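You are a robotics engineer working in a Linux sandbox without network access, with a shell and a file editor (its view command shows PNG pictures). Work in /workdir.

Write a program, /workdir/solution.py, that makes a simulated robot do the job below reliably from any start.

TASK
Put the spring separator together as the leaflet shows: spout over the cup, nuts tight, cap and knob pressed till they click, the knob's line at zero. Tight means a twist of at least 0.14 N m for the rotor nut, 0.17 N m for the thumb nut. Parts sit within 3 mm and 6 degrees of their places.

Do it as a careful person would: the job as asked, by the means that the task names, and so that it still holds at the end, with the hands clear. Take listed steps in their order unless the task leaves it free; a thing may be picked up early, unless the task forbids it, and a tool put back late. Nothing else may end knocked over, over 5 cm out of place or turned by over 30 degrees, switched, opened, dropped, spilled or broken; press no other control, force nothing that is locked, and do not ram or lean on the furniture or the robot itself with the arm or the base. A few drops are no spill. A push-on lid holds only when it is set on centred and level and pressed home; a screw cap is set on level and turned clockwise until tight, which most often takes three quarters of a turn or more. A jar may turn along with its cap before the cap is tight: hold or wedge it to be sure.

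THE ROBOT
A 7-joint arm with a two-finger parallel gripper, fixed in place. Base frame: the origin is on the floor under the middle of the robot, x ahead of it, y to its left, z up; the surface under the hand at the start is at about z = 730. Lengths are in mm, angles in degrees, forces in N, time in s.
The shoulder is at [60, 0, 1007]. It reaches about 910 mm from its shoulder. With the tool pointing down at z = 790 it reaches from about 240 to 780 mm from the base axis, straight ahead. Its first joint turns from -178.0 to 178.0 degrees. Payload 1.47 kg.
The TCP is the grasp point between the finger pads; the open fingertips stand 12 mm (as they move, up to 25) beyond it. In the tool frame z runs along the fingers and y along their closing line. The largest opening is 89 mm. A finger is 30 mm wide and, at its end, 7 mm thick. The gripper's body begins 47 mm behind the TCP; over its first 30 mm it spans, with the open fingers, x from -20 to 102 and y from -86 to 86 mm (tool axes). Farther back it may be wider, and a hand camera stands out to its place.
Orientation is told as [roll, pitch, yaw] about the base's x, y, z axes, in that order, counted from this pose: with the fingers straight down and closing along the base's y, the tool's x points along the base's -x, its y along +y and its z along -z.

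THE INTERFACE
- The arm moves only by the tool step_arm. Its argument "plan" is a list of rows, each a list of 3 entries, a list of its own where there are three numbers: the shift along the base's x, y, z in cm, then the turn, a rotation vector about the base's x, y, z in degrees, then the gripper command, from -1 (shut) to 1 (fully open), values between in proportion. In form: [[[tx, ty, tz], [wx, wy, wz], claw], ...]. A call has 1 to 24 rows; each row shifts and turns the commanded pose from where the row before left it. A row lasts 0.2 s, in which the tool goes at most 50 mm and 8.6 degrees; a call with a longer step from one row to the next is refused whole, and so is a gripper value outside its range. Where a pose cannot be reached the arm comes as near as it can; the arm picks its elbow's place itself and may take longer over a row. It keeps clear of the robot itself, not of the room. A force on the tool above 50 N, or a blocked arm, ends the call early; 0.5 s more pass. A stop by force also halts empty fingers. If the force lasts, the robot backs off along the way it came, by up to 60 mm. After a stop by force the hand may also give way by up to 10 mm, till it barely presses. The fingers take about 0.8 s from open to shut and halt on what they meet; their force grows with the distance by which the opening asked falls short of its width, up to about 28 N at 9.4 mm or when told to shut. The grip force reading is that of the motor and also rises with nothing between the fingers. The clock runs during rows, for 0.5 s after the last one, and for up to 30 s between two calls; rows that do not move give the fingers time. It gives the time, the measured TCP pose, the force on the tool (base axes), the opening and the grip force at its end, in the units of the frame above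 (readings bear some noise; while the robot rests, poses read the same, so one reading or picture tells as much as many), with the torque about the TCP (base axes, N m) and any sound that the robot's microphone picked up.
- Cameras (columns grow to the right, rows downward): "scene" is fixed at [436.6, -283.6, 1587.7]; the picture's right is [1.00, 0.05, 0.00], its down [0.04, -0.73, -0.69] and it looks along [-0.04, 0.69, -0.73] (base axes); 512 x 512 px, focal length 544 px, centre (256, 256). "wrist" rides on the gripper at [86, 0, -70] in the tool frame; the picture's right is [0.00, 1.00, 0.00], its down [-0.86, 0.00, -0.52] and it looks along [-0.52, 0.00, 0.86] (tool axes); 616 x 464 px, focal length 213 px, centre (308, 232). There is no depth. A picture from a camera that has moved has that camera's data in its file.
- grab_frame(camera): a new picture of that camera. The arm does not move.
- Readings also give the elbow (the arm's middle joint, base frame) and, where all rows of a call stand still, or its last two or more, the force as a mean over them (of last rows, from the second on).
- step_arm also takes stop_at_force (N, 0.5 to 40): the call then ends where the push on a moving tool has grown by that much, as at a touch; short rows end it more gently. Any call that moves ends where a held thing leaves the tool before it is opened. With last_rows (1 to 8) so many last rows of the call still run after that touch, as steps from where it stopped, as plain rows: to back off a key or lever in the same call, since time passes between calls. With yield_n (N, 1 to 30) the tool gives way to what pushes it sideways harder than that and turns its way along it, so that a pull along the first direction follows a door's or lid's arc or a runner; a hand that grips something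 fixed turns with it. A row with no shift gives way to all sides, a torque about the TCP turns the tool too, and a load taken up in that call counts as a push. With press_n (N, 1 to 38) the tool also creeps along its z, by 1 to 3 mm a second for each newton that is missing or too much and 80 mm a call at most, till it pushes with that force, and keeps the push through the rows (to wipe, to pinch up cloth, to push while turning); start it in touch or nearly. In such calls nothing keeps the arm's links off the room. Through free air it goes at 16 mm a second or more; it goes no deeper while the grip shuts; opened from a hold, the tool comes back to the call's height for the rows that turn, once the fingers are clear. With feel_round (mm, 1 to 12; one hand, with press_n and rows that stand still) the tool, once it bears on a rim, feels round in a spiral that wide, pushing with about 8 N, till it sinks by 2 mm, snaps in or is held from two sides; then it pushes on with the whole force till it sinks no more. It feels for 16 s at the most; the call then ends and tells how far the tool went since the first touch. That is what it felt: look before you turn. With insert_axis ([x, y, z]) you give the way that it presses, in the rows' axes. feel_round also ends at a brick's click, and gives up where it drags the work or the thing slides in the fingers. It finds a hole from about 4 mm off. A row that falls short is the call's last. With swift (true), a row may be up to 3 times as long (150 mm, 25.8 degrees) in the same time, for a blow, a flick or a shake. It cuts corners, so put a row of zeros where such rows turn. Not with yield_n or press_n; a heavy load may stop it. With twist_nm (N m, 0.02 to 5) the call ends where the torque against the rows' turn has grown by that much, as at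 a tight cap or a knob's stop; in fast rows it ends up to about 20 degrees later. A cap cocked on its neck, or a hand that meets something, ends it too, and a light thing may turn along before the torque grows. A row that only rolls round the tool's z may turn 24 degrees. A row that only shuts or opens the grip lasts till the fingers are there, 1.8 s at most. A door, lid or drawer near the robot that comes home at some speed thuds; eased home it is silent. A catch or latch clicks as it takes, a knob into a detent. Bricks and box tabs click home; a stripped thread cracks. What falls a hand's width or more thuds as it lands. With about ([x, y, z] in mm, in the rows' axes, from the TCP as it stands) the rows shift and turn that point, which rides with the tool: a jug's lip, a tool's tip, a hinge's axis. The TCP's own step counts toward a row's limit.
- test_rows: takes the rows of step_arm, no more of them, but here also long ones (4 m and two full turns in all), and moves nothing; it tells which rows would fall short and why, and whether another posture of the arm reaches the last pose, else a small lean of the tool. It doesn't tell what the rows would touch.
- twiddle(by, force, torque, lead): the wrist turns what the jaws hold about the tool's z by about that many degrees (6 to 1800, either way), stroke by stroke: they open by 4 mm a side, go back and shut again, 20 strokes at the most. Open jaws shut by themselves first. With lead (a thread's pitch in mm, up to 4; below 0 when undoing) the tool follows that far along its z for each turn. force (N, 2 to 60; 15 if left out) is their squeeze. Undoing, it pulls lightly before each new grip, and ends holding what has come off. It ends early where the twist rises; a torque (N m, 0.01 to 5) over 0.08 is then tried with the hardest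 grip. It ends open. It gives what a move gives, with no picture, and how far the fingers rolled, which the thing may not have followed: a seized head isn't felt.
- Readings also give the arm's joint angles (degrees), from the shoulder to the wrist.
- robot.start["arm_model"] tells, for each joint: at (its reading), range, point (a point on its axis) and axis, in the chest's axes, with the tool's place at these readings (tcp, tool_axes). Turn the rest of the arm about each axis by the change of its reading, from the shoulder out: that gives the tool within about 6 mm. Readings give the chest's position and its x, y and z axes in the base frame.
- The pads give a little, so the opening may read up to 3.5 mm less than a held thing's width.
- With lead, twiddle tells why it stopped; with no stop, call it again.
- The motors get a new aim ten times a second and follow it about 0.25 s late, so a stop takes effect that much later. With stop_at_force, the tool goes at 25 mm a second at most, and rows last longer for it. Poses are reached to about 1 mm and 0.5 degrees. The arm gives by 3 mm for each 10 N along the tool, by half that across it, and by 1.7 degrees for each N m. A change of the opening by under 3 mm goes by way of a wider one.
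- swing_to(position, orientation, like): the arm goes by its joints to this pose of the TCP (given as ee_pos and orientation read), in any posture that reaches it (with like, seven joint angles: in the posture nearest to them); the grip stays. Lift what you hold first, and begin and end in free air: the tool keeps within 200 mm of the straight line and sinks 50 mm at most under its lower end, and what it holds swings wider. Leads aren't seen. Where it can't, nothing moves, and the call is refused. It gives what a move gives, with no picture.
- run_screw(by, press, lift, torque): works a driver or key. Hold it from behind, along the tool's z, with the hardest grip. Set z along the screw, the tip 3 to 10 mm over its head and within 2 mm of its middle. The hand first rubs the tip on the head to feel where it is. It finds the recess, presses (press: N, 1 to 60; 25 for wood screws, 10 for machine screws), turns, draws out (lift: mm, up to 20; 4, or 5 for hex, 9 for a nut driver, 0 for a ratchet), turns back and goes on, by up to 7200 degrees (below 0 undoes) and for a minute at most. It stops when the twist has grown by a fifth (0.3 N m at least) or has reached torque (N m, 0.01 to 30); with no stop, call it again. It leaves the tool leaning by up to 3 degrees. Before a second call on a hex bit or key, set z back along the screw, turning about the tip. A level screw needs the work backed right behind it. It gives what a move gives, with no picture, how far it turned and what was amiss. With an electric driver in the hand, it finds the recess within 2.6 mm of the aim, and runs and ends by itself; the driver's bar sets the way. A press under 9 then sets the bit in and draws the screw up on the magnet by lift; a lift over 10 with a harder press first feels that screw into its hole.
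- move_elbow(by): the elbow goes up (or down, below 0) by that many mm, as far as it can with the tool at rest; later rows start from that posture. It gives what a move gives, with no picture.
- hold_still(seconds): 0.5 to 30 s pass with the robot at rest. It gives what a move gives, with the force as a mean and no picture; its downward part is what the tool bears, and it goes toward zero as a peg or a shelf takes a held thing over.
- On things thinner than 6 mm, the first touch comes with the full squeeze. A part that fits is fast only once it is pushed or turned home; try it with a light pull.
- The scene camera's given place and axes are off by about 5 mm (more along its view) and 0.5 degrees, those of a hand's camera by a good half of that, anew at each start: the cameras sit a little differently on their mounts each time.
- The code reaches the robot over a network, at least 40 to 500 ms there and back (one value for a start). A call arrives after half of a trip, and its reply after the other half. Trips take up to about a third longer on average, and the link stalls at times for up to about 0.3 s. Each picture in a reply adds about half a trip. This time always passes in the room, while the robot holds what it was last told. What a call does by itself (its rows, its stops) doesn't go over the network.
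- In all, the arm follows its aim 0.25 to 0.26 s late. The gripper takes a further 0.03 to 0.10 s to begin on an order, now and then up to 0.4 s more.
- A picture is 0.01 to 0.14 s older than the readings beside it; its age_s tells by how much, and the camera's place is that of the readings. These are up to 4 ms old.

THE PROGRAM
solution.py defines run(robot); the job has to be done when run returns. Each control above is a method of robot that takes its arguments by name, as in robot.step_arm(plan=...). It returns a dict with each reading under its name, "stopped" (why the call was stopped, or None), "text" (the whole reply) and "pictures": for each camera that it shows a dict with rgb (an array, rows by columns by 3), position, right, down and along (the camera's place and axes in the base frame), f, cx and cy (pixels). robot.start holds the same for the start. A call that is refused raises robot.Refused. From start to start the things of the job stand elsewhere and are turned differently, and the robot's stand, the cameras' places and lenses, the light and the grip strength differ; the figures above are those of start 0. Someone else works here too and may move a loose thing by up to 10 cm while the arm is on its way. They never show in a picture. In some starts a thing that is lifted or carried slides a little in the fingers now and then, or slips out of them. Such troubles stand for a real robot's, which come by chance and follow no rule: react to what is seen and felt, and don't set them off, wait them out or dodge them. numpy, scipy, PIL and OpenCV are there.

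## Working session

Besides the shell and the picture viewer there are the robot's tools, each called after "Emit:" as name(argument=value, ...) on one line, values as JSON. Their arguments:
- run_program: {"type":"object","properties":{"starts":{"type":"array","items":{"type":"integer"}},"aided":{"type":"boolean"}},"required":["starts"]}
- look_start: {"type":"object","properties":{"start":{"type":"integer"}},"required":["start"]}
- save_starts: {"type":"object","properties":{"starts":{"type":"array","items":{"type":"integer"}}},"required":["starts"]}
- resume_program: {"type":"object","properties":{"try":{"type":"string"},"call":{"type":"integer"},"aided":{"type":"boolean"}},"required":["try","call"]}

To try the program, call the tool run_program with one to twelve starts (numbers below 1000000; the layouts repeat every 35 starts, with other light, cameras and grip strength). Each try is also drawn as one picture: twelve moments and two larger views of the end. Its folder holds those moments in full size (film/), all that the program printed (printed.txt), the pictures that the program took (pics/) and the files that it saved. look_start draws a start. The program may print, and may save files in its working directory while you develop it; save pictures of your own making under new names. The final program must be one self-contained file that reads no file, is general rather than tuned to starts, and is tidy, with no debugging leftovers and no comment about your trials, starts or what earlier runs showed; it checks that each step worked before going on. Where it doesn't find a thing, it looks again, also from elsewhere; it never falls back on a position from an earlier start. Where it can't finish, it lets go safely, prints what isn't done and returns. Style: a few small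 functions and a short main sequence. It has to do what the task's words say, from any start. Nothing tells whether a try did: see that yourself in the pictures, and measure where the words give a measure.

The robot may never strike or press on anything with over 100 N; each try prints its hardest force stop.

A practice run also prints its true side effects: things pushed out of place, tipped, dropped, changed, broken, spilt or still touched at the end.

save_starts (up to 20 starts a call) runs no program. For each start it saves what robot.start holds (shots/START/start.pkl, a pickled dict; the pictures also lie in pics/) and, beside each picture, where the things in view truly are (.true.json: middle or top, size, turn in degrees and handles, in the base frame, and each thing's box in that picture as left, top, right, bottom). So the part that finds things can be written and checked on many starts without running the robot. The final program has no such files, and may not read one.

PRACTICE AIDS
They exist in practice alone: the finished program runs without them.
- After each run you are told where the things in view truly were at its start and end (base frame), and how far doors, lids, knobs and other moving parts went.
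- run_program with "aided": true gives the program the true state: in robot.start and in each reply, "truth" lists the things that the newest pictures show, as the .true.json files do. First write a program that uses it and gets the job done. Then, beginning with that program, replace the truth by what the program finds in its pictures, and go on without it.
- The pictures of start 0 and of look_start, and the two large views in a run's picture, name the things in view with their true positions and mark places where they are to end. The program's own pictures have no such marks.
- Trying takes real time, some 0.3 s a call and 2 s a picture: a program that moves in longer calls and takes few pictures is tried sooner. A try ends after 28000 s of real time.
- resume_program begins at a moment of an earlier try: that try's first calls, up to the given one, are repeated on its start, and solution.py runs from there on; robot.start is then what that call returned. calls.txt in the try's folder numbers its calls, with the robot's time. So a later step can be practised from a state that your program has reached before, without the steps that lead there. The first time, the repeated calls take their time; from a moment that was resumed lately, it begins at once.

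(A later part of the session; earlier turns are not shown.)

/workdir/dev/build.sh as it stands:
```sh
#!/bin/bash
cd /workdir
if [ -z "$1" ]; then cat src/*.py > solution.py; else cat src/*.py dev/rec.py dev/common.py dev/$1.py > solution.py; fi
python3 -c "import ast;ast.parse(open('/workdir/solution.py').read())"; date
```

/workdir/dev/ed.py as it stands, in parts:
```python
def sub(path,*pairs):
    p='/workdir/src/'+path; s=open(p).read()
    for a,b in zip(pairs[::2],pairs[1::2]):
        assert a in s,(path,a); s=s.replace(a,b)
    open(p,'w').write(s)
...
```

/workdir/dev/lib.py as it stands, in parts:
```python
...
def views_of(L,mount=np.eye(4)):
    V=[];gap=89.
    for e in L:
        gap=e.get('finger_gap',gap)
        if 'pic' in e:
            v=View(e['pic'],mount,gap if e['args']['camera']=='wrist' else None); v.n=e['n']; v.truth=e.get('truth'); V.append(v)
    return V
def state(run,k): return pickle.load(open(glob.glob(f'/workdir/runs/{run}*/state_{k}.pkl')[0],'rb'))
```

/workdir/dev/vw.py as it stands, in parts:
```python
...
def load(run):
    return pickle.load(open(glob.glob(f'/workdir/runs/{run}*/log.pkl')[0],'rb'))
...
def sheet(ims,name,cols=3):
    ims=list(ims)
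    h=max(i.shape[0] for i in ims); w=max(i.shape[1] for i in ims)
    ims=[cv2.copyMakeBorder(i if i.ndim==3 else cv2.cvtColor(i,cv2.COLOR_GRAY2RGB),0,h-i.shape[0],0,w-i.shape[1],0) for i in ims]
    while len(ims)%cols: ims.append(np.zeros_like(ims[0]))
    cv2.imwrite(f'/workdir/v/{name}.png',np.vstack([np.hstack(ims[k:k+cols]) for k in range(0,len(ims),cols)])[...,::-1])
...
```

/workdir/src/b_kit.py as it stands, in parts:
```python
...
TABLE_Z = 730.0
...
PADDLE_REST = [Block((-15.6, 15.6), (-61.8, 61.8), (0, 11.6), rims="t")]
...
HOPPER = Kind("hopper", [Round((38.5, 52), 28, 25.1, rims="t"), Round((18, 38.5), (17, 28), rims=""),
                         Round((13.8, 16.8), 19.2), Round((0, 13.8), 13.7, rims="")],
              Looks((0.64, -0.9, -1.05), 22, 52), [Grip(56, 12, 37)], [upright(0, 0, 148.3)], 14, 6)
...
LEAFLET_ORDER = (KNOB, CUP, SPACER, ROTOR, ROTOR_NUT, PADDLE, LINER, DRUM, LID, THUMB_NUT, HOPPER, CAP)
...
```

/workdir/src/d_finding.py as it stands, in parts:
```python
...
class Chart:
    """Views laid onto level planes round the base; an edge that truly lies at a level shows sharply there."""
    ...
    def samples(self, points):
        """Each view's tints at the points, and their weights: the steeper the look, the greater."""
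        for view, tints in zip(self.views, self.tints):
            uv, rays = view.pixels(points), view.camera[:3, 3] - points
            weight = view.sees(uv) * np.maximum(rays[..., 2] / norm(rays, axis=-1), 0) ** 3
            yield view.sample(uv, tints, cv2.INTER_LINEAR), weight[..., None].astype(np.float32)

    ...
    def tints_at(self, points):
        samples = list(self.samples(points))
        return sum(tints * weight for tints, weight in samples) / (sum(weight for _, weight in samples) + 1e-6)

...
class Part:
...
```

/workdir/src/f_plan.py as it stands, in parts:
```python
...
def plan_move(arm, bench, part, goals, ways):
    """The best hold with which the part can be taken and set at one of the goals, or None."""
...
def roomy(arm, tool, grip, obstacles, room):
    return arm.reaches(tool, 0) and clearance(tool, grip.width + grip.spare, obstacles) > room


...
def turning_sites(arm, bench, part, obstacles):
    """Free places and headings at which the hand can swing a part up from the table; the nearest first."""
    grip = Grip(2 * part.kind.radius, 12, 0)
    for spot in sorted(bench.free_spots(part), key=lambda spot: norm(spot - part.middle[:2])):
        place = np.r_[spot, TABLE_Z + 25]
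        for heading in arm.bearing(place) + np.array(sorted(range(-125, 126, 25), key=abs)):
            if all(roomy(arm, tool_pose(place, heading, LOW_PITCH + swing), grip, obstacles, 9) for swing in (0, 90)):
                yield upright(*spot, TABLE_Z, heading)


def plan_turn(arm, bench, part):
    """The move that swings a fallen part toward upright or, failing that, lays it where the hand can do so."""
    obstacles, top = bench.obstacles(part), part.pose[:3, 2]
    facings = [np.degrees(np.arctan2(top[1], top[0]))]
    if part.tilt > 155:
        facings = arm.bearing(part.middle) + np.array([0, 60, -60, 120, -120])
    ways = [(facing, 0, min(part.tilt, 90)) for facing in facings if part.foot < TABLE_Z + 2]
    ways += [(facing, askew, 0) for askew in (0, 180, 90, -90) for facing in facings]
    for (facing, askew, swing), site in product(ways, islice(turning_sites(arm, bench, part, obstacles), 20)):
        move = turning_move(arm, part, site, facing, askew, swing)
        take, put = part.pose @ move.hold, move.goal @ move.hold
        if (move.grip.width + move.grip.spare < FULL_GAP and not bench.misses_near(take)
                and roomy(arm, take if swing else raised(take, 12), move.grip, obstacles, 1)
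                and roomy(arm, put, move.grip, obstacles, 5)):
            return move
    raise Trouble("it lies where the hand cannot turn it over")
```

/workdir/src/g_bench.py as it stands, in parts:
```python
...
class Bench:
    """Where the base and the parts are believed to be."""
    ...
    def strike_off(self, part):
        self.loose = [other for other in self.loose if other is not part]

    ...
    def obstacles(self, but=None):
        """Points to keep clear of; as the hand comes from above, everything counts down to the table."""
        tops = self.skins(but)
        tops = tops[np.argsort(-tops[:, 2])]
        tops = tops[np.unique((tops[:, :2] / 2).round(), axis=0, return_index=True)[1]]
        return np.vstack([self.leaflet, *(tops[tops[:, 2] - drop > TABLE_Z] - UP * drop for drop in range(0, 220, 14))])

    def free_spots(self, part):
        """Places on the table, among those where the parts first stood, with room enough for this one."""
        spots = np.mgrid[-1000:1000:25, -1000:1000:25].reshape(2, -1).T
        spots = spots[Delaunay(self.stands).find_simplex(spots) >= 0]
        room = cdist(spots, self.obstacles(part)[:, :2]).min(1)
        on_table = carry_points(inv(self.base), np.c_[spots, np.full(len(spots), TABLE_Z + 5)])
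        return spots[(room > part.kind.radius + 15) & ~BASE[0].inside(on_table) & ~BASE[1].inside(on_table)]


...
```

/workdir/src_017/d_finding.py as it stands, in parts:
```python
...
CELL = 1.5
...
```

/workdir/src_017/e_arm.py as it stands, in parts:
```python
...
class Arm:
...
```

```bash
cd /workdir; cat > dev/t4.py <<'E'
from drops import *
ims=[]
for run in ('017_start10','017_start24','017_start27','017_start29','017_start31','017_start33'):
    L=rec(run); s=state(run,0); V=[v for v in views_of(L,s['mount']) if v.n<=s['n']]; ch=Chart(V,s['base'])
    t=ch.tints_at(ch.spots); seen=sum(w for _,w in ch.samples(ch.spots))[...,0]>0.3
    bare=((norm(t/(0.12,0.12,0.5),axis=2)<1)&seen).astype(np.uint8)
    room=cv2.distanceTransform(cv2.medianBlur(bare,5),cv2.DIST_L2,5)*CELL
    im=np.clip(np.exp(np.dstack([t[...,0]+t[...,2],t[...,2],t[...,1]+t[...,2]]))*150,0,255).astype(np.uint8)
    im[room>45]=(im[room>45]*(.6,1.2,.6)).clip(0,255); im[bare==0]=(im[bare==0]*(1,.8,1)).astype(np.uint8)
    ims.append(im[::-1].copy()); del L,V,ch
sheet([cv2.resize(i,None,fx=.7,fy=.7,interpolation=cv2.INTER_AREA) for i in ims],'a',3)
E
dev/py t4.py
```

```text
(no output)
```

View /workdir/v/a.png

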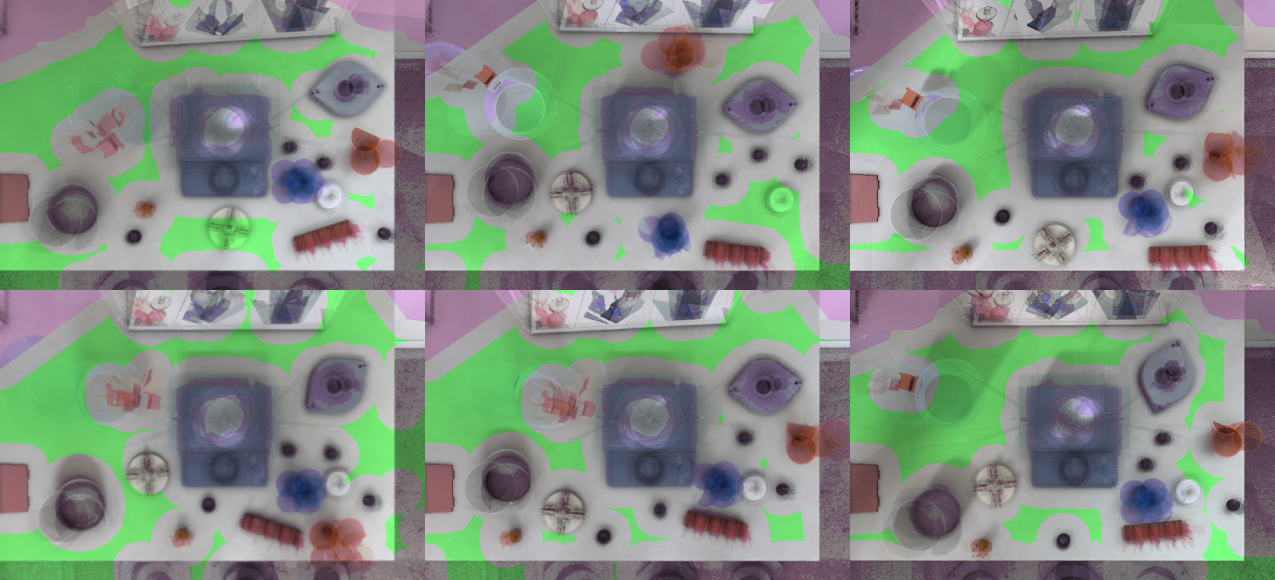

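```bash
cd /workdir; cat > dev/t2.py <<'E'
from ed import *
sub('f_plan.py','place = np.r_[spot, TABLE_Z + 25]','place = np.r_[spot, TABLE_Z + max(26, part.kind.radius + 12)]','grip, obstacles, 9) for swing','grip, obstacles, 7) for swing',
'roomy(arm, put, move.grip, obstacles, 5)','roomy(arm, put, move.grip, obstacles, 4)')
sub('g_bench.py','room > part.kind.radius + 15','room > part.kind.radius + 12')
E
dev/py t2.py; cat > dev/site_test.py <<'E'
from plan_test import *
import os
s0=pickle.load(open('/workdir/shots/14/start.pkl','rb')); arm=Arm(NS(start=s0))
for run in [os.path.basename(p) for p in sorted(glob.glob('/workdir/runs/01[457]_*'))][int(sys.argv[1])::2]:
    s=pickle.load(open(f'/workdir/runs/{run}/state_0.pkl','rb')); bench=Bench(s['base']); bench.stands=s['stands']; bench.leaflet=s['leaflet']
    bench.loose=[Part(LEAFLET_ORDER[k],P,d) for k,P,d in s['loose']]; bench.fixtures=[(PADDLE_REST,P) for P in s['fix']]
    out=[]
    for kind in LEAFLET_ORDER:
        for seat in kind.seats:
            p=[p for p in bench.loose if p.kind is kind][0]
            if kind is HOPPER: out.append('' if plan_move(arm,bench,p,[bench.base@seat],24) else 'NOPLAN')
            bench.strike_off(p)
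            if kind.topples and seat is kind.seats[0]: out.append(len(list(islice(turning_sites(arm,bench,p,bench.obstacles()),9))))
            p.pose=bench.base@seat; bench.built.append(p)
    print(run[9:],':',*out,sep='',end='  ',flush=True)
E
(dev/py site_test.py 0 > /tmp/p1 & dev/py site_test.py 1 > /tmp/p2; wait); cat /tmp/p1 /tmp/p2
```

```text
0:99999999  11:89999999  3:99999999  4:99999999  6:99999999  8:99999999  10:99999999  13:99999999  15:99999999  17:99999999  19:99999999  21:99999999  10:99999999  24:99999999  26:99999999  28:99999999  30:99999999  32:99999999  1:99999999  2:99999999  34:99999999  5:99999999  7:99999999  9:99999999  12:99999999  14:99999999  16:99999999  18:39999999  20:99999999  22:99999999  23:99999999  25:39999999  27:99999999  29:99999999  31:99999999  33:99999999  
```

```bash
cd /workdir; dev/build.sh up
```

```text
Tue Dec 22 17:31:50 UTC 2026
```

Emit:
run_program(starts=[0,3,12,24], aided=true)

```text
start 0: the program did not end by itself; ended at 58978 s after 11845 calls; force stops 0; side effects: none; picture: runs/018_start0/film.png
truly, at the start (base frame, mm): spacer ring middle [138.0, 445.0, 735.0], turned -168.0 degrees; rotor middle [237.0, 615.0, 743.0], turned -148.0 degrees; rotor paddle middle [323.0, 230.0, 749.0], turned 50.0 degrees; rotor paddle middle [347.0, 209.0, 749.0], turned 50.0 degrees; rotor paddle middle [372.0, 188.0, 749.0], turned 50.0 degrees; rotor paddle middle [396.0, 168.0, 749.0], turned 50.0 degrees; liner ring middle [92.0, 677.0, 750.0], turned 150.0 degrees; catch cup middle [393.0, 306.0, 750.0], turned 94.0 degrees; separator drum middle [188.0, 799.0, 774.0], turned -128.0 degrees; drum lid middle [661.0, 378.0, 744.0], turned 177.0 degrees; hopper middle [584.0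, 257.0, 756.0], turned -43.0 degrees; rotor nut middle [31.0, 562.0, 741.0], turned -153.0 degrees; thumb nut middle [487.0, 368.0, 738.0], turned 100.0 degrees; thumb nut middle [507.0, 425.0, 738.0], turned 177.0 degrees; hopper cap middle [483.0, 217.0, 742.0], turned 30.0 degrees; speed knob middle [529.0, 318.0, 738.0], turned -46.0 degrees
truly, at the end (base frame, mm): spacer ring middle [138.0, 445.0, 735.0], turned -168.0 degrees; rotor middle [237.0, 615.0, 743.0], turned -148.0 degrees; rotor paddle middle [323.0, 230.0, 749.0], turned 50.0 degrees; rotor paddle middle [347.0, 209.0, 749.0], turned 50.0 degrees; rotor paddle middle [177.0, 501.0, 744.0], turned 102.0 degrees; rotor paddle middle [396.0, 168.0, 749.0], turned 50.0 degrees; liner ring middle [92.0, 677.0, 750.0], turned 150.0 degrees; catch cup middle [393.0, 306.0, 750.0], turned 94.0 degrees; separator drum middle [188.0, 799.0, 774.0], turned -128.0 degrees; drum lid middle [661.0, 378.0, 744.0], turned 177.0 degrees; hopper middle [584.0, 257.0, 756.0], turned -43.0 degrees; rotor nut middle [90.0, 497.0, 742.0], turned 155.0 degrees; thumb nut middle [487.0, 368.0, 738.0], turned 100.0 degrees; thumb nut middle [507.0, 425.0, 738.0], turned 177.0 degrees; hopper cap middle [483.0, 217.0, 742.0], turned 30.0 degrees; speed knob middle [529.0, 318.0, 738.0], turned -46.0 degrees

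start 3: the simulator could not run this start; take another

start 12: the program ran to its end; ended at 660 s after 437 calls; force stops 0; side effects: none; picture: runs/018_start12/film.png
truly, at the start (base frame, mm): spacer ring middle [451.0, 208.0, 735.0], turned 73.0 degrees; rotor middle [606.0, 351.0, 743.0], turned -69.0 degrees; rotor paddle middle [460.0, 15.0, 749.0], turned 15.0 degrees; rotor paddle middle [469.0, -16.0, 749.0], turned 15.0 degrees; rotor paddle middle [477.0, -47.0, 749.0], turned 15.0 degrees; rotor paddle middle [486.0, -78.0, 749.0], turned 15.0 degrees; liner ring middle [549.0, 490.0, 750.0], turned 155.0 degrees; catch cup middle [491.0, 109.0, 750.0], turned 27.0 degrees; separator drum middle [770.0, 442.0, 774.0], turned -155.0 degrees; drum lid middle [872.0, -99.0, 744.0], turned -177.0 degrees; hopper middle [719.0, -102.0, 756.0], turned -97.0 degrees; rotor nut middle [451.0, 451.0, 741.0], turned 88.0 degrees; thumb nut middle [627.0, 46.0, 738.0], turned -81.0 degrees; thumb nut middle [747.0, 46.0, 738.0], turned 155.0 degrees; hopper cap middle [594.0, -53.0, 742.0], turned -72.0 degrees; speed knob middle [689.0, -14.0, 738.0], turned 93.0 degrees
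truly, at the end (base frame, mm): spacer ring middle [451.0, 208.0, 735.0], turned 73.0 degrees; rotor middle [606.0, 351.0, 743.0], turned -69.0 degrees; rotor paddle middle [460.0, 15.0, 749.0], turned 15.0 degrees; rotor paddle middle [469.0, -16.0, 749.0], turned 15.0 degrees; rotor paddle middle [477.0, -47.0, 749.0], turned 15.0 degrees; rotor paddle middle [499.0, 200.0, 744.0], turned -25.0 degrees; liner ring middle [549.0, 490.0, 750.0], turned 155.0 degrees; catch cup middle [488.0, 141.0, 750.0], turned 49.0 degrees; separator drum middle [770.0, 442.0, 774.0], turned -155.0 degrees; drum lid middle [872.0, -99.0, 744.0], turned -177.0 degrees; hopper middle [719.0, -102.0, 756.0], turned -97.0 degrees; rotor nut middle [451.0, 451.0, 741.0], turned 88.0 degrees; thumb nut middle [627.0, 46.0, 738.0], turned -81.0 degrees; thumb nut middle [747.0, 46.0, 738.0], turned 155.0 degrees; hopper cap middle [594.0, -53.0, 742.0], turned -72.0 degrees; speed knob middle [689.0, -14.0, 738.0], turned 93.0 degrees

start 24: the program ran to its end; ended at 698 s after 314 calls; force stops 0; side effects: none; picture: runs/018_start24/film.png
truly, at the start (base frame, mm): spacer ring middle [120.0, 411.0, 735.0], turned 52.0 degrees; rotor middle [156.0, 512.0, 743.0], turned -39.0 degrees; rotor paddle middle [284.0, 215.0, 749.0], turned 38.0 degrees; rotor paddle middle [304.0, 190.0, 749.0], turned 38.0 degrees; rotor paddle middle [324.0, 165.0, 749.0], turned 38.0 degrees; rotor paddle middle [343.0, 139.0, 749.0], turned 38.0 degrees; liner ring middle [76.0, 617.0, 750.0], turned 115.0 degrees; catch cup middle [249.0, 313.0, 750.0], turned -32.0 degrees; separator drum middle [203.0, 739.0, 774.0], turned -176.0 degrees; drum lid middle [569.0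, 358.0, 744.0], turned -40.0 degrees; hopper middle [506.0, 547.0, 756.0], turned -115.0 degrees; rotor nut middle [41.0, 493.0, 741.0], turned 178.0 degrees; thumb nut middle [402.0, 306.0, 738.0], turned 44.0 degrees; thumb nut middle [494.0, 289.0, 738.0], turned -136.0 degrees; hopper cap middle [462.0, 188.0, 742.0], turned -17.0 degrees; speed knob middle [545.0, 209.0, 738.0], turned -77.0 degrees
truly, at the end (base frame, mm):
```

```bash
cd /workdir; ls -la runs/018_*/ | head -40; du -sh runs/018*; tail -n 4 runs/018_start0/calls.txt | cut -c1-300; tail -n 5 runs/018_start0/dbg.txt | cut -c1-250; cat runs/018_start24/printed.txt
```

```text
runs/018_start0/:
total 2884
drwxr-xr-x  4 agent agent    4096 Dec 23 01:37 .
drwxr-xr-x 72 agent agent    4096 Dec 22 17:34 ..
-rw-r--r--  1 agent agent  282460 Jan  1  1970 calls.txt
-rw-r--r--  1 agent agent 1569429 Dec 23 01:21 dbg.txt
drwxr-xr-x  2 agent agent    4096 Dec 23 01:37 film
-rw-r--r--  1 agent agent  947732 Jan  1  1970 film.png
drwxr-xr-x  2 agent agent   12288 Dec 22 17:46 pics
-rw-r--r--  1 agent agent       0 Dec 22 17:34 printed.txt
-rw-r--r--  1 agent agent   81850 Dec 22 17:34 solution.py
-rw-r--r--  1 agent agent   35526 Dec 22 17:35 state_0.pkl

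runs/018_start12/:
total 13424
drwxr-xr-x  4 agent agent     4096 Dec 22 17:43 .
drwxr-xr-x 72 agent agent     4096 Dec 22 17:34 ..
-rw-r--r--  1 agent agent     9300 Jan  1  1970 calls.txt
-rw-r--r--  1 agent agent    74240 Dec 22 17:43 dbg.txt
drwxr-xr-x  2 agent agent     4096 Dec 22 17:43 film
-rw-r--r--  1 agent agent  1224916 Jan  1  1970 film.png
drwxr-xr-x  2 agent agent    12288 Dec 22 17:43 pics
-rw-r--r--  1 agent agent        0 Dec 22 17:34 printed.txt
-rw-r--r--  1 agent agent 12281048 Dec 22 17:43 rec.pkl
-rw-r--r--  1 agent agent    81850 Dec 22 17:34 solution.py
-rw-r--r--  1 agent agent    35526 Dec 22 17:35 state_0.pkl

runs/018_start24/:
total 9984
drwxr-xr-x  4 agent agent    4096 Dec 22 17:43 .
drwxr-xr-x 72 agent agent    4096 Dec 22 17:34 ..
-rw-r--r--  1 agent agent    6634 Jan  1  1970 calls.txt
-rw-r--r--  1 agent agent   35674 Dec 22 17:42 dbg.txt
drwxr-xr-x  2 agent agent    4096 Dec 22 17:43 film
-rw-r--r--  1 agent agent 1216383 Jan  1  1970 film.png
drwxr-xr-x  2 agent agent    4096 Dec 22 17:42 pics
-rw-r--r--  1 agent agent       0 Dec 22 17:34 printed.txt
-rw-r--r--  1 agent agent 8826215 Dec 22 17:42 rec.pkl
-rw-r--r--  1 agent agent   81850 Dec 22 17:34 solution.py
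-rw-r--r--  1 agent agent   35526 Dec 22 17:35 state_0.pkl
47M	runs/018_start0
49M	runs/018_start12
38M	runs/018_start24
208M	runs/018_start3
11842 58963.9 s step_arm
11843 58969.3 s step_arm
11844 58974.7 s step_arm
11845 58977.5 s step_arm
   #11841 24 {'stop_at_force': 3.5} t58958.4 p[238.9, 308.3, 936.0] y-179 F[0.9, -0.1, 0.0] M[-0.01, -0.01, 0.01] g34.0/0.1 j3=-110 
   #11842 24 {'stop_at_force': 3.5} t58963.9 p[238.9, 308.3, 936.0] y-179 F[0.7, -0.8, 0.1] M[0.0, 0.0, 0.04] g34.0/0.1 j3=-110 
   #11843 24 {'stop_at_force': 3.5} t58969.3 p[238.9, 308.3, 936.0] y-179 F[0.9, 0.1, 0.0] M[0.0, 0.01, 0.02] g34.0/0.1 j3=-110 
   #11844 24 {'stop_at_force': 3.5} t58974.7 p[238.9, 308.3, 936.0] y-179 F[-1.0, -0.3, 1.1] M[0.03, 0.0, 0.02] g34.0/0.0 j3=-110 
   #11845 11 {'stop_at_force': 3.5} t58977.5 p[238.9, 308.3, 936.0] y-179 F[0.2, 0.0, 0.23] M[0.0, 0.0, 0.02] g34.0/0.0 j3=-110 
```

```bash
cd /workdir; rm -rf runs/018_start3/pics; grep -n "TOPPLE" runs/018_start0/dbg.txt; grep -v "^   #\|^identify\|^base\|^there\|^EXAM\|^see\|^gap\|^calib" runs/018_start0/dbg.txt | cut -c1-200; n=$(grep -n "PLAN turn" runs/018_start0/dbg.txt | tail -1 | cut -d: -f1); sed -n "$n,+10p" runs/018_start0/dbg.txt | cut -c1-260
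```

```text
57:TOPPLE paddle
210:TOPPLE rotor nut
CHECKPOINT 0 call 29 t 59.1
TOPPLE paddle
RECOGNISED paddle [174.11, 499.94, 739.26] 90.37 0.57 0.6 0.64
   TRUTH-lie [-0.11, 0.06, -0.26] tilt 90 90 yaw -120.0 -89
PLAN turn paddle 90.37 90.37 0.0 0.0 -17.08 -130.0 3.97 [183.37, 488.91, 738.79]
touch -0.01
touch 0.57
RECOGNISED paddle [174.29, 501.21, 739.26] 89.97 0.65 0.58 0.78
   TRUTH-lie [-0.29, -0.21, -0.26] tilt 90 90 yaw 37.0 -126
PLAN turn paddle 89.97 0.0 32.0 57.97 48.85 26.0 3.93 [175.0, 500.0, 730.0]
touch -0.32
touch 0.21
RECOGNISED paddle [176.74, 501.43, 743.9] 0.0 0.0 0.64 0.89
   TRUTH-lie [0.26, -0.43, 0.1] tilt 180 0 yaw 102.0 101
RESULT paddle up 328.8
TOPPLE rotor nut
mark [np.float64(0.4962155222892761), np.float64(0.43691425025463104)]
RECOGNISED knob [222.16, 615.92, 743.31] 47.63 -1.35 0.31 0.67
   TRUTH-lie [306.84, -297.92, -5.31] tilt 0 48 yaw -46.0 180
RECOGNISED rotor nut [96.17, 494.35, 742.19] 89.64 0.28 0.49 0.86
   TRUTH-lie [-0.17, -0.35, -0.19] tilt 90 90 yaw 154.0 -27
RECOGNISED paddle [396.4, 167.8, 748.72] 0.49 4.75 0.57 0.9
   TRUTH-lie [-0.4, 0.2, 0.28] tilt 0 0 yaw 50.0 50
RECOGNISED lid [83.23, 413.23, 756.93] 13.4 5.53 0.16 0.93
   TRUTH-lie [577.77, -35.23, -12.93] tilt 0 13 yaw 177.0 144
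RECOGNISED thumb nut [98.45, 368.82, 744.7] 89.91 2.41 0.26 0.98
   TRUTH-lie [388.55, -0.82, -6.7] tilt 0 90 yaw 100.0 87
RECOGNISED thumb nut [98.69, 370.01, 739.97] 89.99 -2.32 0.34 0.99
   TRUTH-lie [388.31, -2.01, -1.97] tilt 0 90 yaw 100.0 87
RECOGNISED thumb nut [222.51, 618.86, 739.47] 58.63 -2.25 0.32 0.45
   TRUTH-lie [284.49, -193.86, -1.47] tilt 0 59 yaw 177.0 34
RECOGNISED thumb nut [165.2, 502.98, 735.31] 29.62 -5.6 0.0 0.34
   TRUTH-lie [321.8, -134.98, 2.69] tilt 0 30 yaw 100.0 -3
RECOGNISED thumb nut [258.12, 511.39, 742.29] 63.25 0.23 0.25 0.27
   TRUTH-lie [248.88, -86.39, -4.29] tilt 0 63 yaw 177.0 45
RECOGNISED hopper [86.96, 488.59, 757.35] 45.29 -0.65 0.13 0.0
   TRUTH-lie [497.04, -231.59, -1.35] tilt 0 45 yaw -43.0 -47
mark [np.float64(0.0036081450525671244)]
RECOGNISED drum [205.37, 786.46, 774.0] 0.0 0.0 0.0 0.96
   TRUTH-lie [-17.37, 12.54, 0.0] tilt 0 0 yaw -128.0 34
RECOGNISED lid [661.06, 378.53, 743.74] 0.28 4.92 0.56 0.79
   TRUTH-lie [-0.06, -0.53, 0.26] tilt 0 0 yaw 177.0 178
RECOGNISED thumb nut [486.45, 368.48, 738.0] 0.0 0.0 0.65 0.98
   TRUTH-lie [0.55, -0.48, 0.0] tilt 0 0 yaw 100.0 0
RECOGNISED hopper [584.19, 257.38, 756.0] 0.0 0.0 0.65 0.99
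   TRUTH-lie [-0.19, -0.38, 0.0] tilt 0 0 yaw -43.0 0
PLAN turn rotor nut 89.64 89.64 0.0 0.0 -22.54 130.23 23.76 [91.04, 493.62, 741.84]
touch 20.46
TROUBLE the fingers missed it
RECOGNISED rotor nut [90.49, 496.89, 742.16] 89.99 0.28 0.48 0.75
   TRUTH-lie [-0.49, 0.11, -0.16] tilt 90 90 yaw 155.0 -25
mark [np.float64(0.034429195802658796)]
RECOGNISED drum [199.28, 793.66, 776.15] 16.93 -11.84 0.0 0.96
   TRUTH-lie [-11.28, 5.34, -2.15] tilt 0 17 yaw -128.0 -41
RECOGNISED thumb nut [506.97, 425.11, 738.0] 0.0 0.0 0.68 0.99
   TRUTH-lie [0.03, -0.11, 0.0] tilt 0 0 yaw 177.0 0
PLAN turn rotor nut 89.99 89.99 0.0 0.0 -111.81 65.0 22.0 [94.57, 490.43, 741.88]
PLAN turn rotor nut 89.99 89.99 0.0 0.0 -111.81 65.0 22.0 [94.57, 490.43, 741.88]
   #563 1  t997.7 p[238.9, 308.3, 936.0] y-179 F[0.0, 0.14, -0.22] M[-0.01, 0.0, -0.01] g34.0/0.1 j3=-110 
   #564 move_elbow {'by': 100} t998.6 p[238.9, 308.3, 936.0] y-179 F[-0.7, -0.4, 0.1] M[0.01, -0.01, 0.0] g34.0/0.0 j3=-110 out of reach, approached as far as the arm can: row 1
   #565 15  t999.7 p[238.9, 308.3, 936.0] y-179 F[-1.4, 0.0, -0.7] M[-0.01, 0.01, 0.01] g34.0/0.1 j3=-110 out of reach, approached as far as the arm can: row 2 (row 2: the arm would meet the robot's body; short by 18.0 mm and 3.0 degrees)
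   #566 24 {'stop_at_force': 5} t1000.5 p[238.9, 308.3, 936.0] y-179 F[-0.2, -0.5, -1.0] M[-0.02, 0.05, -0.01] g34.0/0.0 j3=-110 out of reach, approached as far as the arm can: row 1 (row 1: the arm would meet the robot's body; short by 5.0 mm and 1.0 degrees)
   #567 24 {'stop_at_force': 5} t1001.3 p[238.9, 308.3, 936.0] y-179 F[-1.1, -0.1, -0.8] M[0.03, 0.01, -0.02] g34.0/0.1 j3=-110 out of reach, approached as far as the arm can: row 1 (row 1: the arm would meet the robot's body; short by 5.0 mm and 1.0 degrees)
   #568 13 {'stop_at_force': 5} t1002.2 p[238.9, 308.3, 936.0] y-179 F[-0.2, 1.3, 0.1] M[0.04, 0.02, 0.01] g34.0/0.1 j3=-110 out of reach, approached as far as the arm can: row 1 (row 1: the arm would meet the robot's body; short by 5.0 mm and 1.0 degrees)
   #569 24 {'stop_at_force': 3.5} t1007.6 p[238.9, 308.3, 936.0] y-179 F[-0.1, -0.4, 0.2] M[0.03, -0.05, 0.0] g34.0/0.0 j3=-110 
   #570 24 {'stop_at_force': 3.5} t1013.0 p[238.9, 308.3, 936.0] y-179 F[0.0, 1.3, -1.4] M[-0.04, 0.03, 0.01] g34.0/0.0 j3=-110 
   #571 24 {'stop_at_force': 3.5} t1018.5 p[238.9, 308.3, 936.0] y-179 F[-0.5, -0.6, 0.3] M[0.01, 0.0, 0.03] g34.0/0.1 j3=-110 
   #572 24 {'stop_at_force': 3.5} t1023.9 p[238.9, 308.3, 936.0] y-179 F[-0.4, 0.1, 0.1] M[-0.01, -0.02, 0.0] g34.0/0.1 j3=-110 
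```

```bash
cd /workdir; for s in 12 24 3; do echo == $s; grep -v "^   #\|^identify\|^base\|^there\|^EXAM\|^see\|^gap\|^calib" runs/018_start$s/dbg.txt | cut -c1-200 | head -70; done; ls runs/018_start3
```

```text
== 12
CHECKPOINT 0 call 29 t 57.7
TOPPLE paddle
RECOGNISED paddle [504.47, 195.84, 738.37] 88.71 -0.55 0.66 0.78
   TRUTH-lie [-0.47, 0.16, 0.63] tilt 90 89 yaw -118.0 -54
PLAN turn paddle 88.71 0.0 32.0 56.71 124.8 -51.86 4.07 [500.0, 200.0, 730.0]
touch 0.8
touch 0.3
RECOGNISED paddle [499.5, 199.19, 743.9] 0.0 0.0 0.62 0.87
   TRUTH-lie [-0.5, 0.81, 0.1] tilt 180 0 yaw -25.0 155
RESULT paddle up 241.7
TOPPLE cup
RECOGNISED cup [488.18, 139.99, 750.0] 0.0 0.0 0.58 0.71
   TRUTH-lie [-0.18, 1.01, 0.0] tilt 0 0 yaw 49.0 -1
RECOGNISED rotor [430.89, -3.93, 741.86] 26.15 -19.23 0.0 0.98
   TRUTH-lie [175.11, 354.93, 1.14] tilt 0 26 yaw -69.0 59
RECOGNISED rotor nut [704.23, -99.49, 753.32] 90.26 11.4 0.25 0.41
   TRUTH-lie [-253.23, 550.49, -12.32] tilt 0 90 yaw 88.0 -90
RECOGNISED liner [389.12, 237.94, 750.0] 0.0 0.0 0.15 0.95
   TRUTH-lie [159.88, 252.06, 0.0] tilt 0 0 yaw 155.0 0
RECOGNISED lid [685.34, 18.37, 747.6] 36.76 -23.14 0.0 0.46
   TRUTH-lie [186.66, -117.37, -3.6] tilt 0 37 yaw -177.0 159
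RECOGNISED thumb nut [689.13, -13.3, 738.0] 0.0 0.0 0.57 0.97
   TRUTH-lie [57.87, 59.3, 0.0] tilt 0 0 yaw 155.0 0
RECOGNISED thumb nut [739.53, 156.09, 738.0] 0.0 0.0 0.0 0.3
   TRUTH-lie [7.47, -110.09, 0.0] tilt 0 0 yaw 155.0 0
RECOGNISED thumb nut [627.35, 45.19, 738.0] 0.0 0.0 0.62 0.95
   TRUTH-lie [-0.35, 0.81, 0.0] tilt 0 0 yaw -81.0 0
RECOGNISED thumb nut [697.35, -80.33, 751.75] 71.46 9.36 0.18 0.17
   TRUTH-lie [49.65, 126.33, -13.75] tilt 0 71 yaw 155.0 39
RECOGNISED hopper [715.78, -99.16, 781.08] 156.96 16.2 0.35 0.72
   TRUTH-lie [3.22, -2.84, -25.08] tilt 0 157 yaw -97.0 2
RECOGNISED rotor [606.43, 350.22, 743.0] 0.0 0.0 0.71 0.93
   TRUTH-lie [-0.43, 0.78, 0.0] tilt 0 0 yaw -69.0 21
RECOGNISED liner [549.09, 488.87, 750.0] 0.0 0.0 0.52 0.99
   TRUTH-lie [-0.09, 1.13, 0.0] tilt 0 0 yaw 155.0 0
RECOGNISED lid [871.89, -99.48, 744.21] 0.08 5.61 0.63 0.98
   TRUTH-lie [0.11, 0.48, -0.21] tilt 0 0 yaw -177.0 3
RECOGNISED thumb nut [746.88, 45.17, 738.0] 0.0 0.0 0.77 0.99
   TRUTH-lie [0.12, 0.83, 0.0] tilt 0 0 yaw 155.0 0
RESULT cup up 652.6
real 527.21 cpu 81.08
== 24
CHECKPOINT 0 call 26 t 54.0
TOPPLE paddle
RECOGNISED paddle [177.7, 375.47, 738.74] 90.97 -0.1 0.61 0.74
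   TRUTH-lie [-0.7, -0.47, 0.26] tilt 90 91 yaw -169.0 28
PLAN turn paddle 90.97 0.97 32.0 58.0 -61.15 -52.34 3.99 [174.78, 374.91, 730.15]
touch 0.54
touch 0.33
RECOGNISED paddle [175.77, 374.47, 743.9] 0.0 0.0 0.61 0.87
RESULT paddle up 240.9
TOPPLE thumb nut
TOPPLE FAILED it is not where it was
RECOGNISED thumb nut [481.2, 356.94, 738.0] 0.0 0.0 0.56 0.99
RESULT thumb nut up 327.7
TOPPLE paddle
RECOGNISED paddle [384.35, 356.05, 738.9] 89.52 0.17 0.59 0.81
PLAN turn paddle 89.52 0.0 32.0 57.52 -100.18 77.61 4.11 [375.0, 300.0, 730.0]
touch 0.03
touch 0.02
RECOGNISED paddle [375.8, 300.92, 743.9] 0.0 0.0 0.59 0.9
RESULT paddle up 508.3
TOPPLE cup
RECOGNISED cup [210.53, 350.29, 755.45] 85.73 -0.27 0.51 0.13
PLAN turn cup 85.73 0.0 32.0 53.73 67.99 51.09 54.57 [225.0, 350.0, 730.0]
touch -1.39
touch 1.79
RECOGNISED cup [227.73, 350.18, 750.0] 0.0 0.0 0.57 0.67
RESULT cup up 686.4
real 473.57 cpu 52.4
== 3
CHECKPOINT 0 call 27 t 56.4
TOPPLE paddle
RECOGNISED paddle [296.86, 270.77, 743.9] 0.0 0.0 0.52 0.72
   TRUTH-lie [0.14, -0.77, 0.1] tilt 180 0 yaw -96.0 83
RESULT paddle up 168.5
TOPPLE hopper
RECOGNISED paddle [376.83, 262.1, 731.88] 89.17 -0.45 0.54 0.96
   TRUTH-lie [0.17, -0.1, 0.12] tilt 90 89 yaw -96.0 -96
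RECOGNISED hopper [272.55, 229.15, 752.65] 69.97 0.44 0.4 0.45
   TRUTH-lie [0.45, -0.15, -0.65] tilt 70 70 yaw -114.0 -26
PLAN turn hopper 69.97 69.97 0.0 0.0 18.94 -108.14 56.0 [264.97, 230.69, 743.31]
touch -0.31
touch 0.24
RECOGNISED hopper [249.66, 250.37, 751.82] 69.44 -0.44 0.39 0.3
   TRUTH-lie [0.34, -0.37, 0.18] tilt 69 69 yaw 127.0 -144
PLAN turn hopper 69.44 0.0 32.0 37.44 70.11 76.23 55.99 [250.0, 250.0, 730.0]
touch -0.82
touch 0.61
RECOGNISED hopper [250.03, 250.15, 756.0] 0.0 0.0 0.51 0.51
   TRUTH-lie [-0.03, -0.15, 0.0] tilt 0 0 yaw 128.0 -144
RESULT hopper up 463.3
TOPPLE spacer
RECOGNISED spacer [277.47, 410.99, 743.88] 68.54 -0.6 0.0 0.13
   TRUTH-lie [-105.47, 48.01, -8.88] tilt 180 69 yaw -121.0 91
RECOGNISED spacer [549.83, 277.58, 881.47] 69.35 137.03 0.21 0.47
   TRUTH-lie [-377.83, 181.42, -146.47] tilt 180 69 yaw -121.0 -46
RECOGNISED spacer [465.22, 140.65, 748.01] 82.96 3.92 0.14 0.07
   TRUTH-lie [-293.22, 318.35, -13.01] tilt 180 83 yaw -121.0 -62
RECOGNISED spacer [479.92, 46.3, 748.72] 78.64 4.4 0.25 0.49
   TRUTH-lie [-307.92, 412.7, -13.72] tilt 180 79 yaw -121.0 131
PLAN turn spacer 78.64 78.64 0.0 0.0 -144.01 -125.0 27.17 [552.6, 29.15, 743.33]
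dbg.txt
printed.txt
solution.py
state_0.pkl
```

```bash
cd /workdir; ls; ls src dev; wc -l src/*
```

```text
dev
pics
runs
shots
solution.py
src
src_012
src_014
src_017
src_old
start0
v
dev:
base0.pkl
bases.pkl
build.sh
common.py
core0.py
data.py
det.py
det2.py
det3.py
drop.py
drops.py
e4.py
e5.py
e6.py
e7.py
e8.py
ed.py
err.py
err2.py
explore1.py
explore2.py
explore3.py
full.py
hold_test.py
kn.py
lib.py
lib0.py
m1.py
m2.py
m3.py
m4.py
m5.py
meas.py
pad.py
plan_test.py
py
r1.py
rec.py
s.sh
seat_test.py
site_test.py
t1.py
t2.py
t3.py
t4.py
tune.py
up.py
vis0.py
vw.py

src:
a_geometry.py
b_kit.py
c_vision.py
d_finding.py
e_arm.py
f_plan.py
g_bench.py
h_handling.py
i_job.py
  207 src/a_geometry.py
  132 src/b_kit.py
  154 src/c_vision.py
  228 src/d_finding.py
  134 src/e_arm.py
  126 src/f_plan.py
  204 src/g_bench.py
  260 src/h_handling.py
  164 src/i_job.py
 1609 total
```

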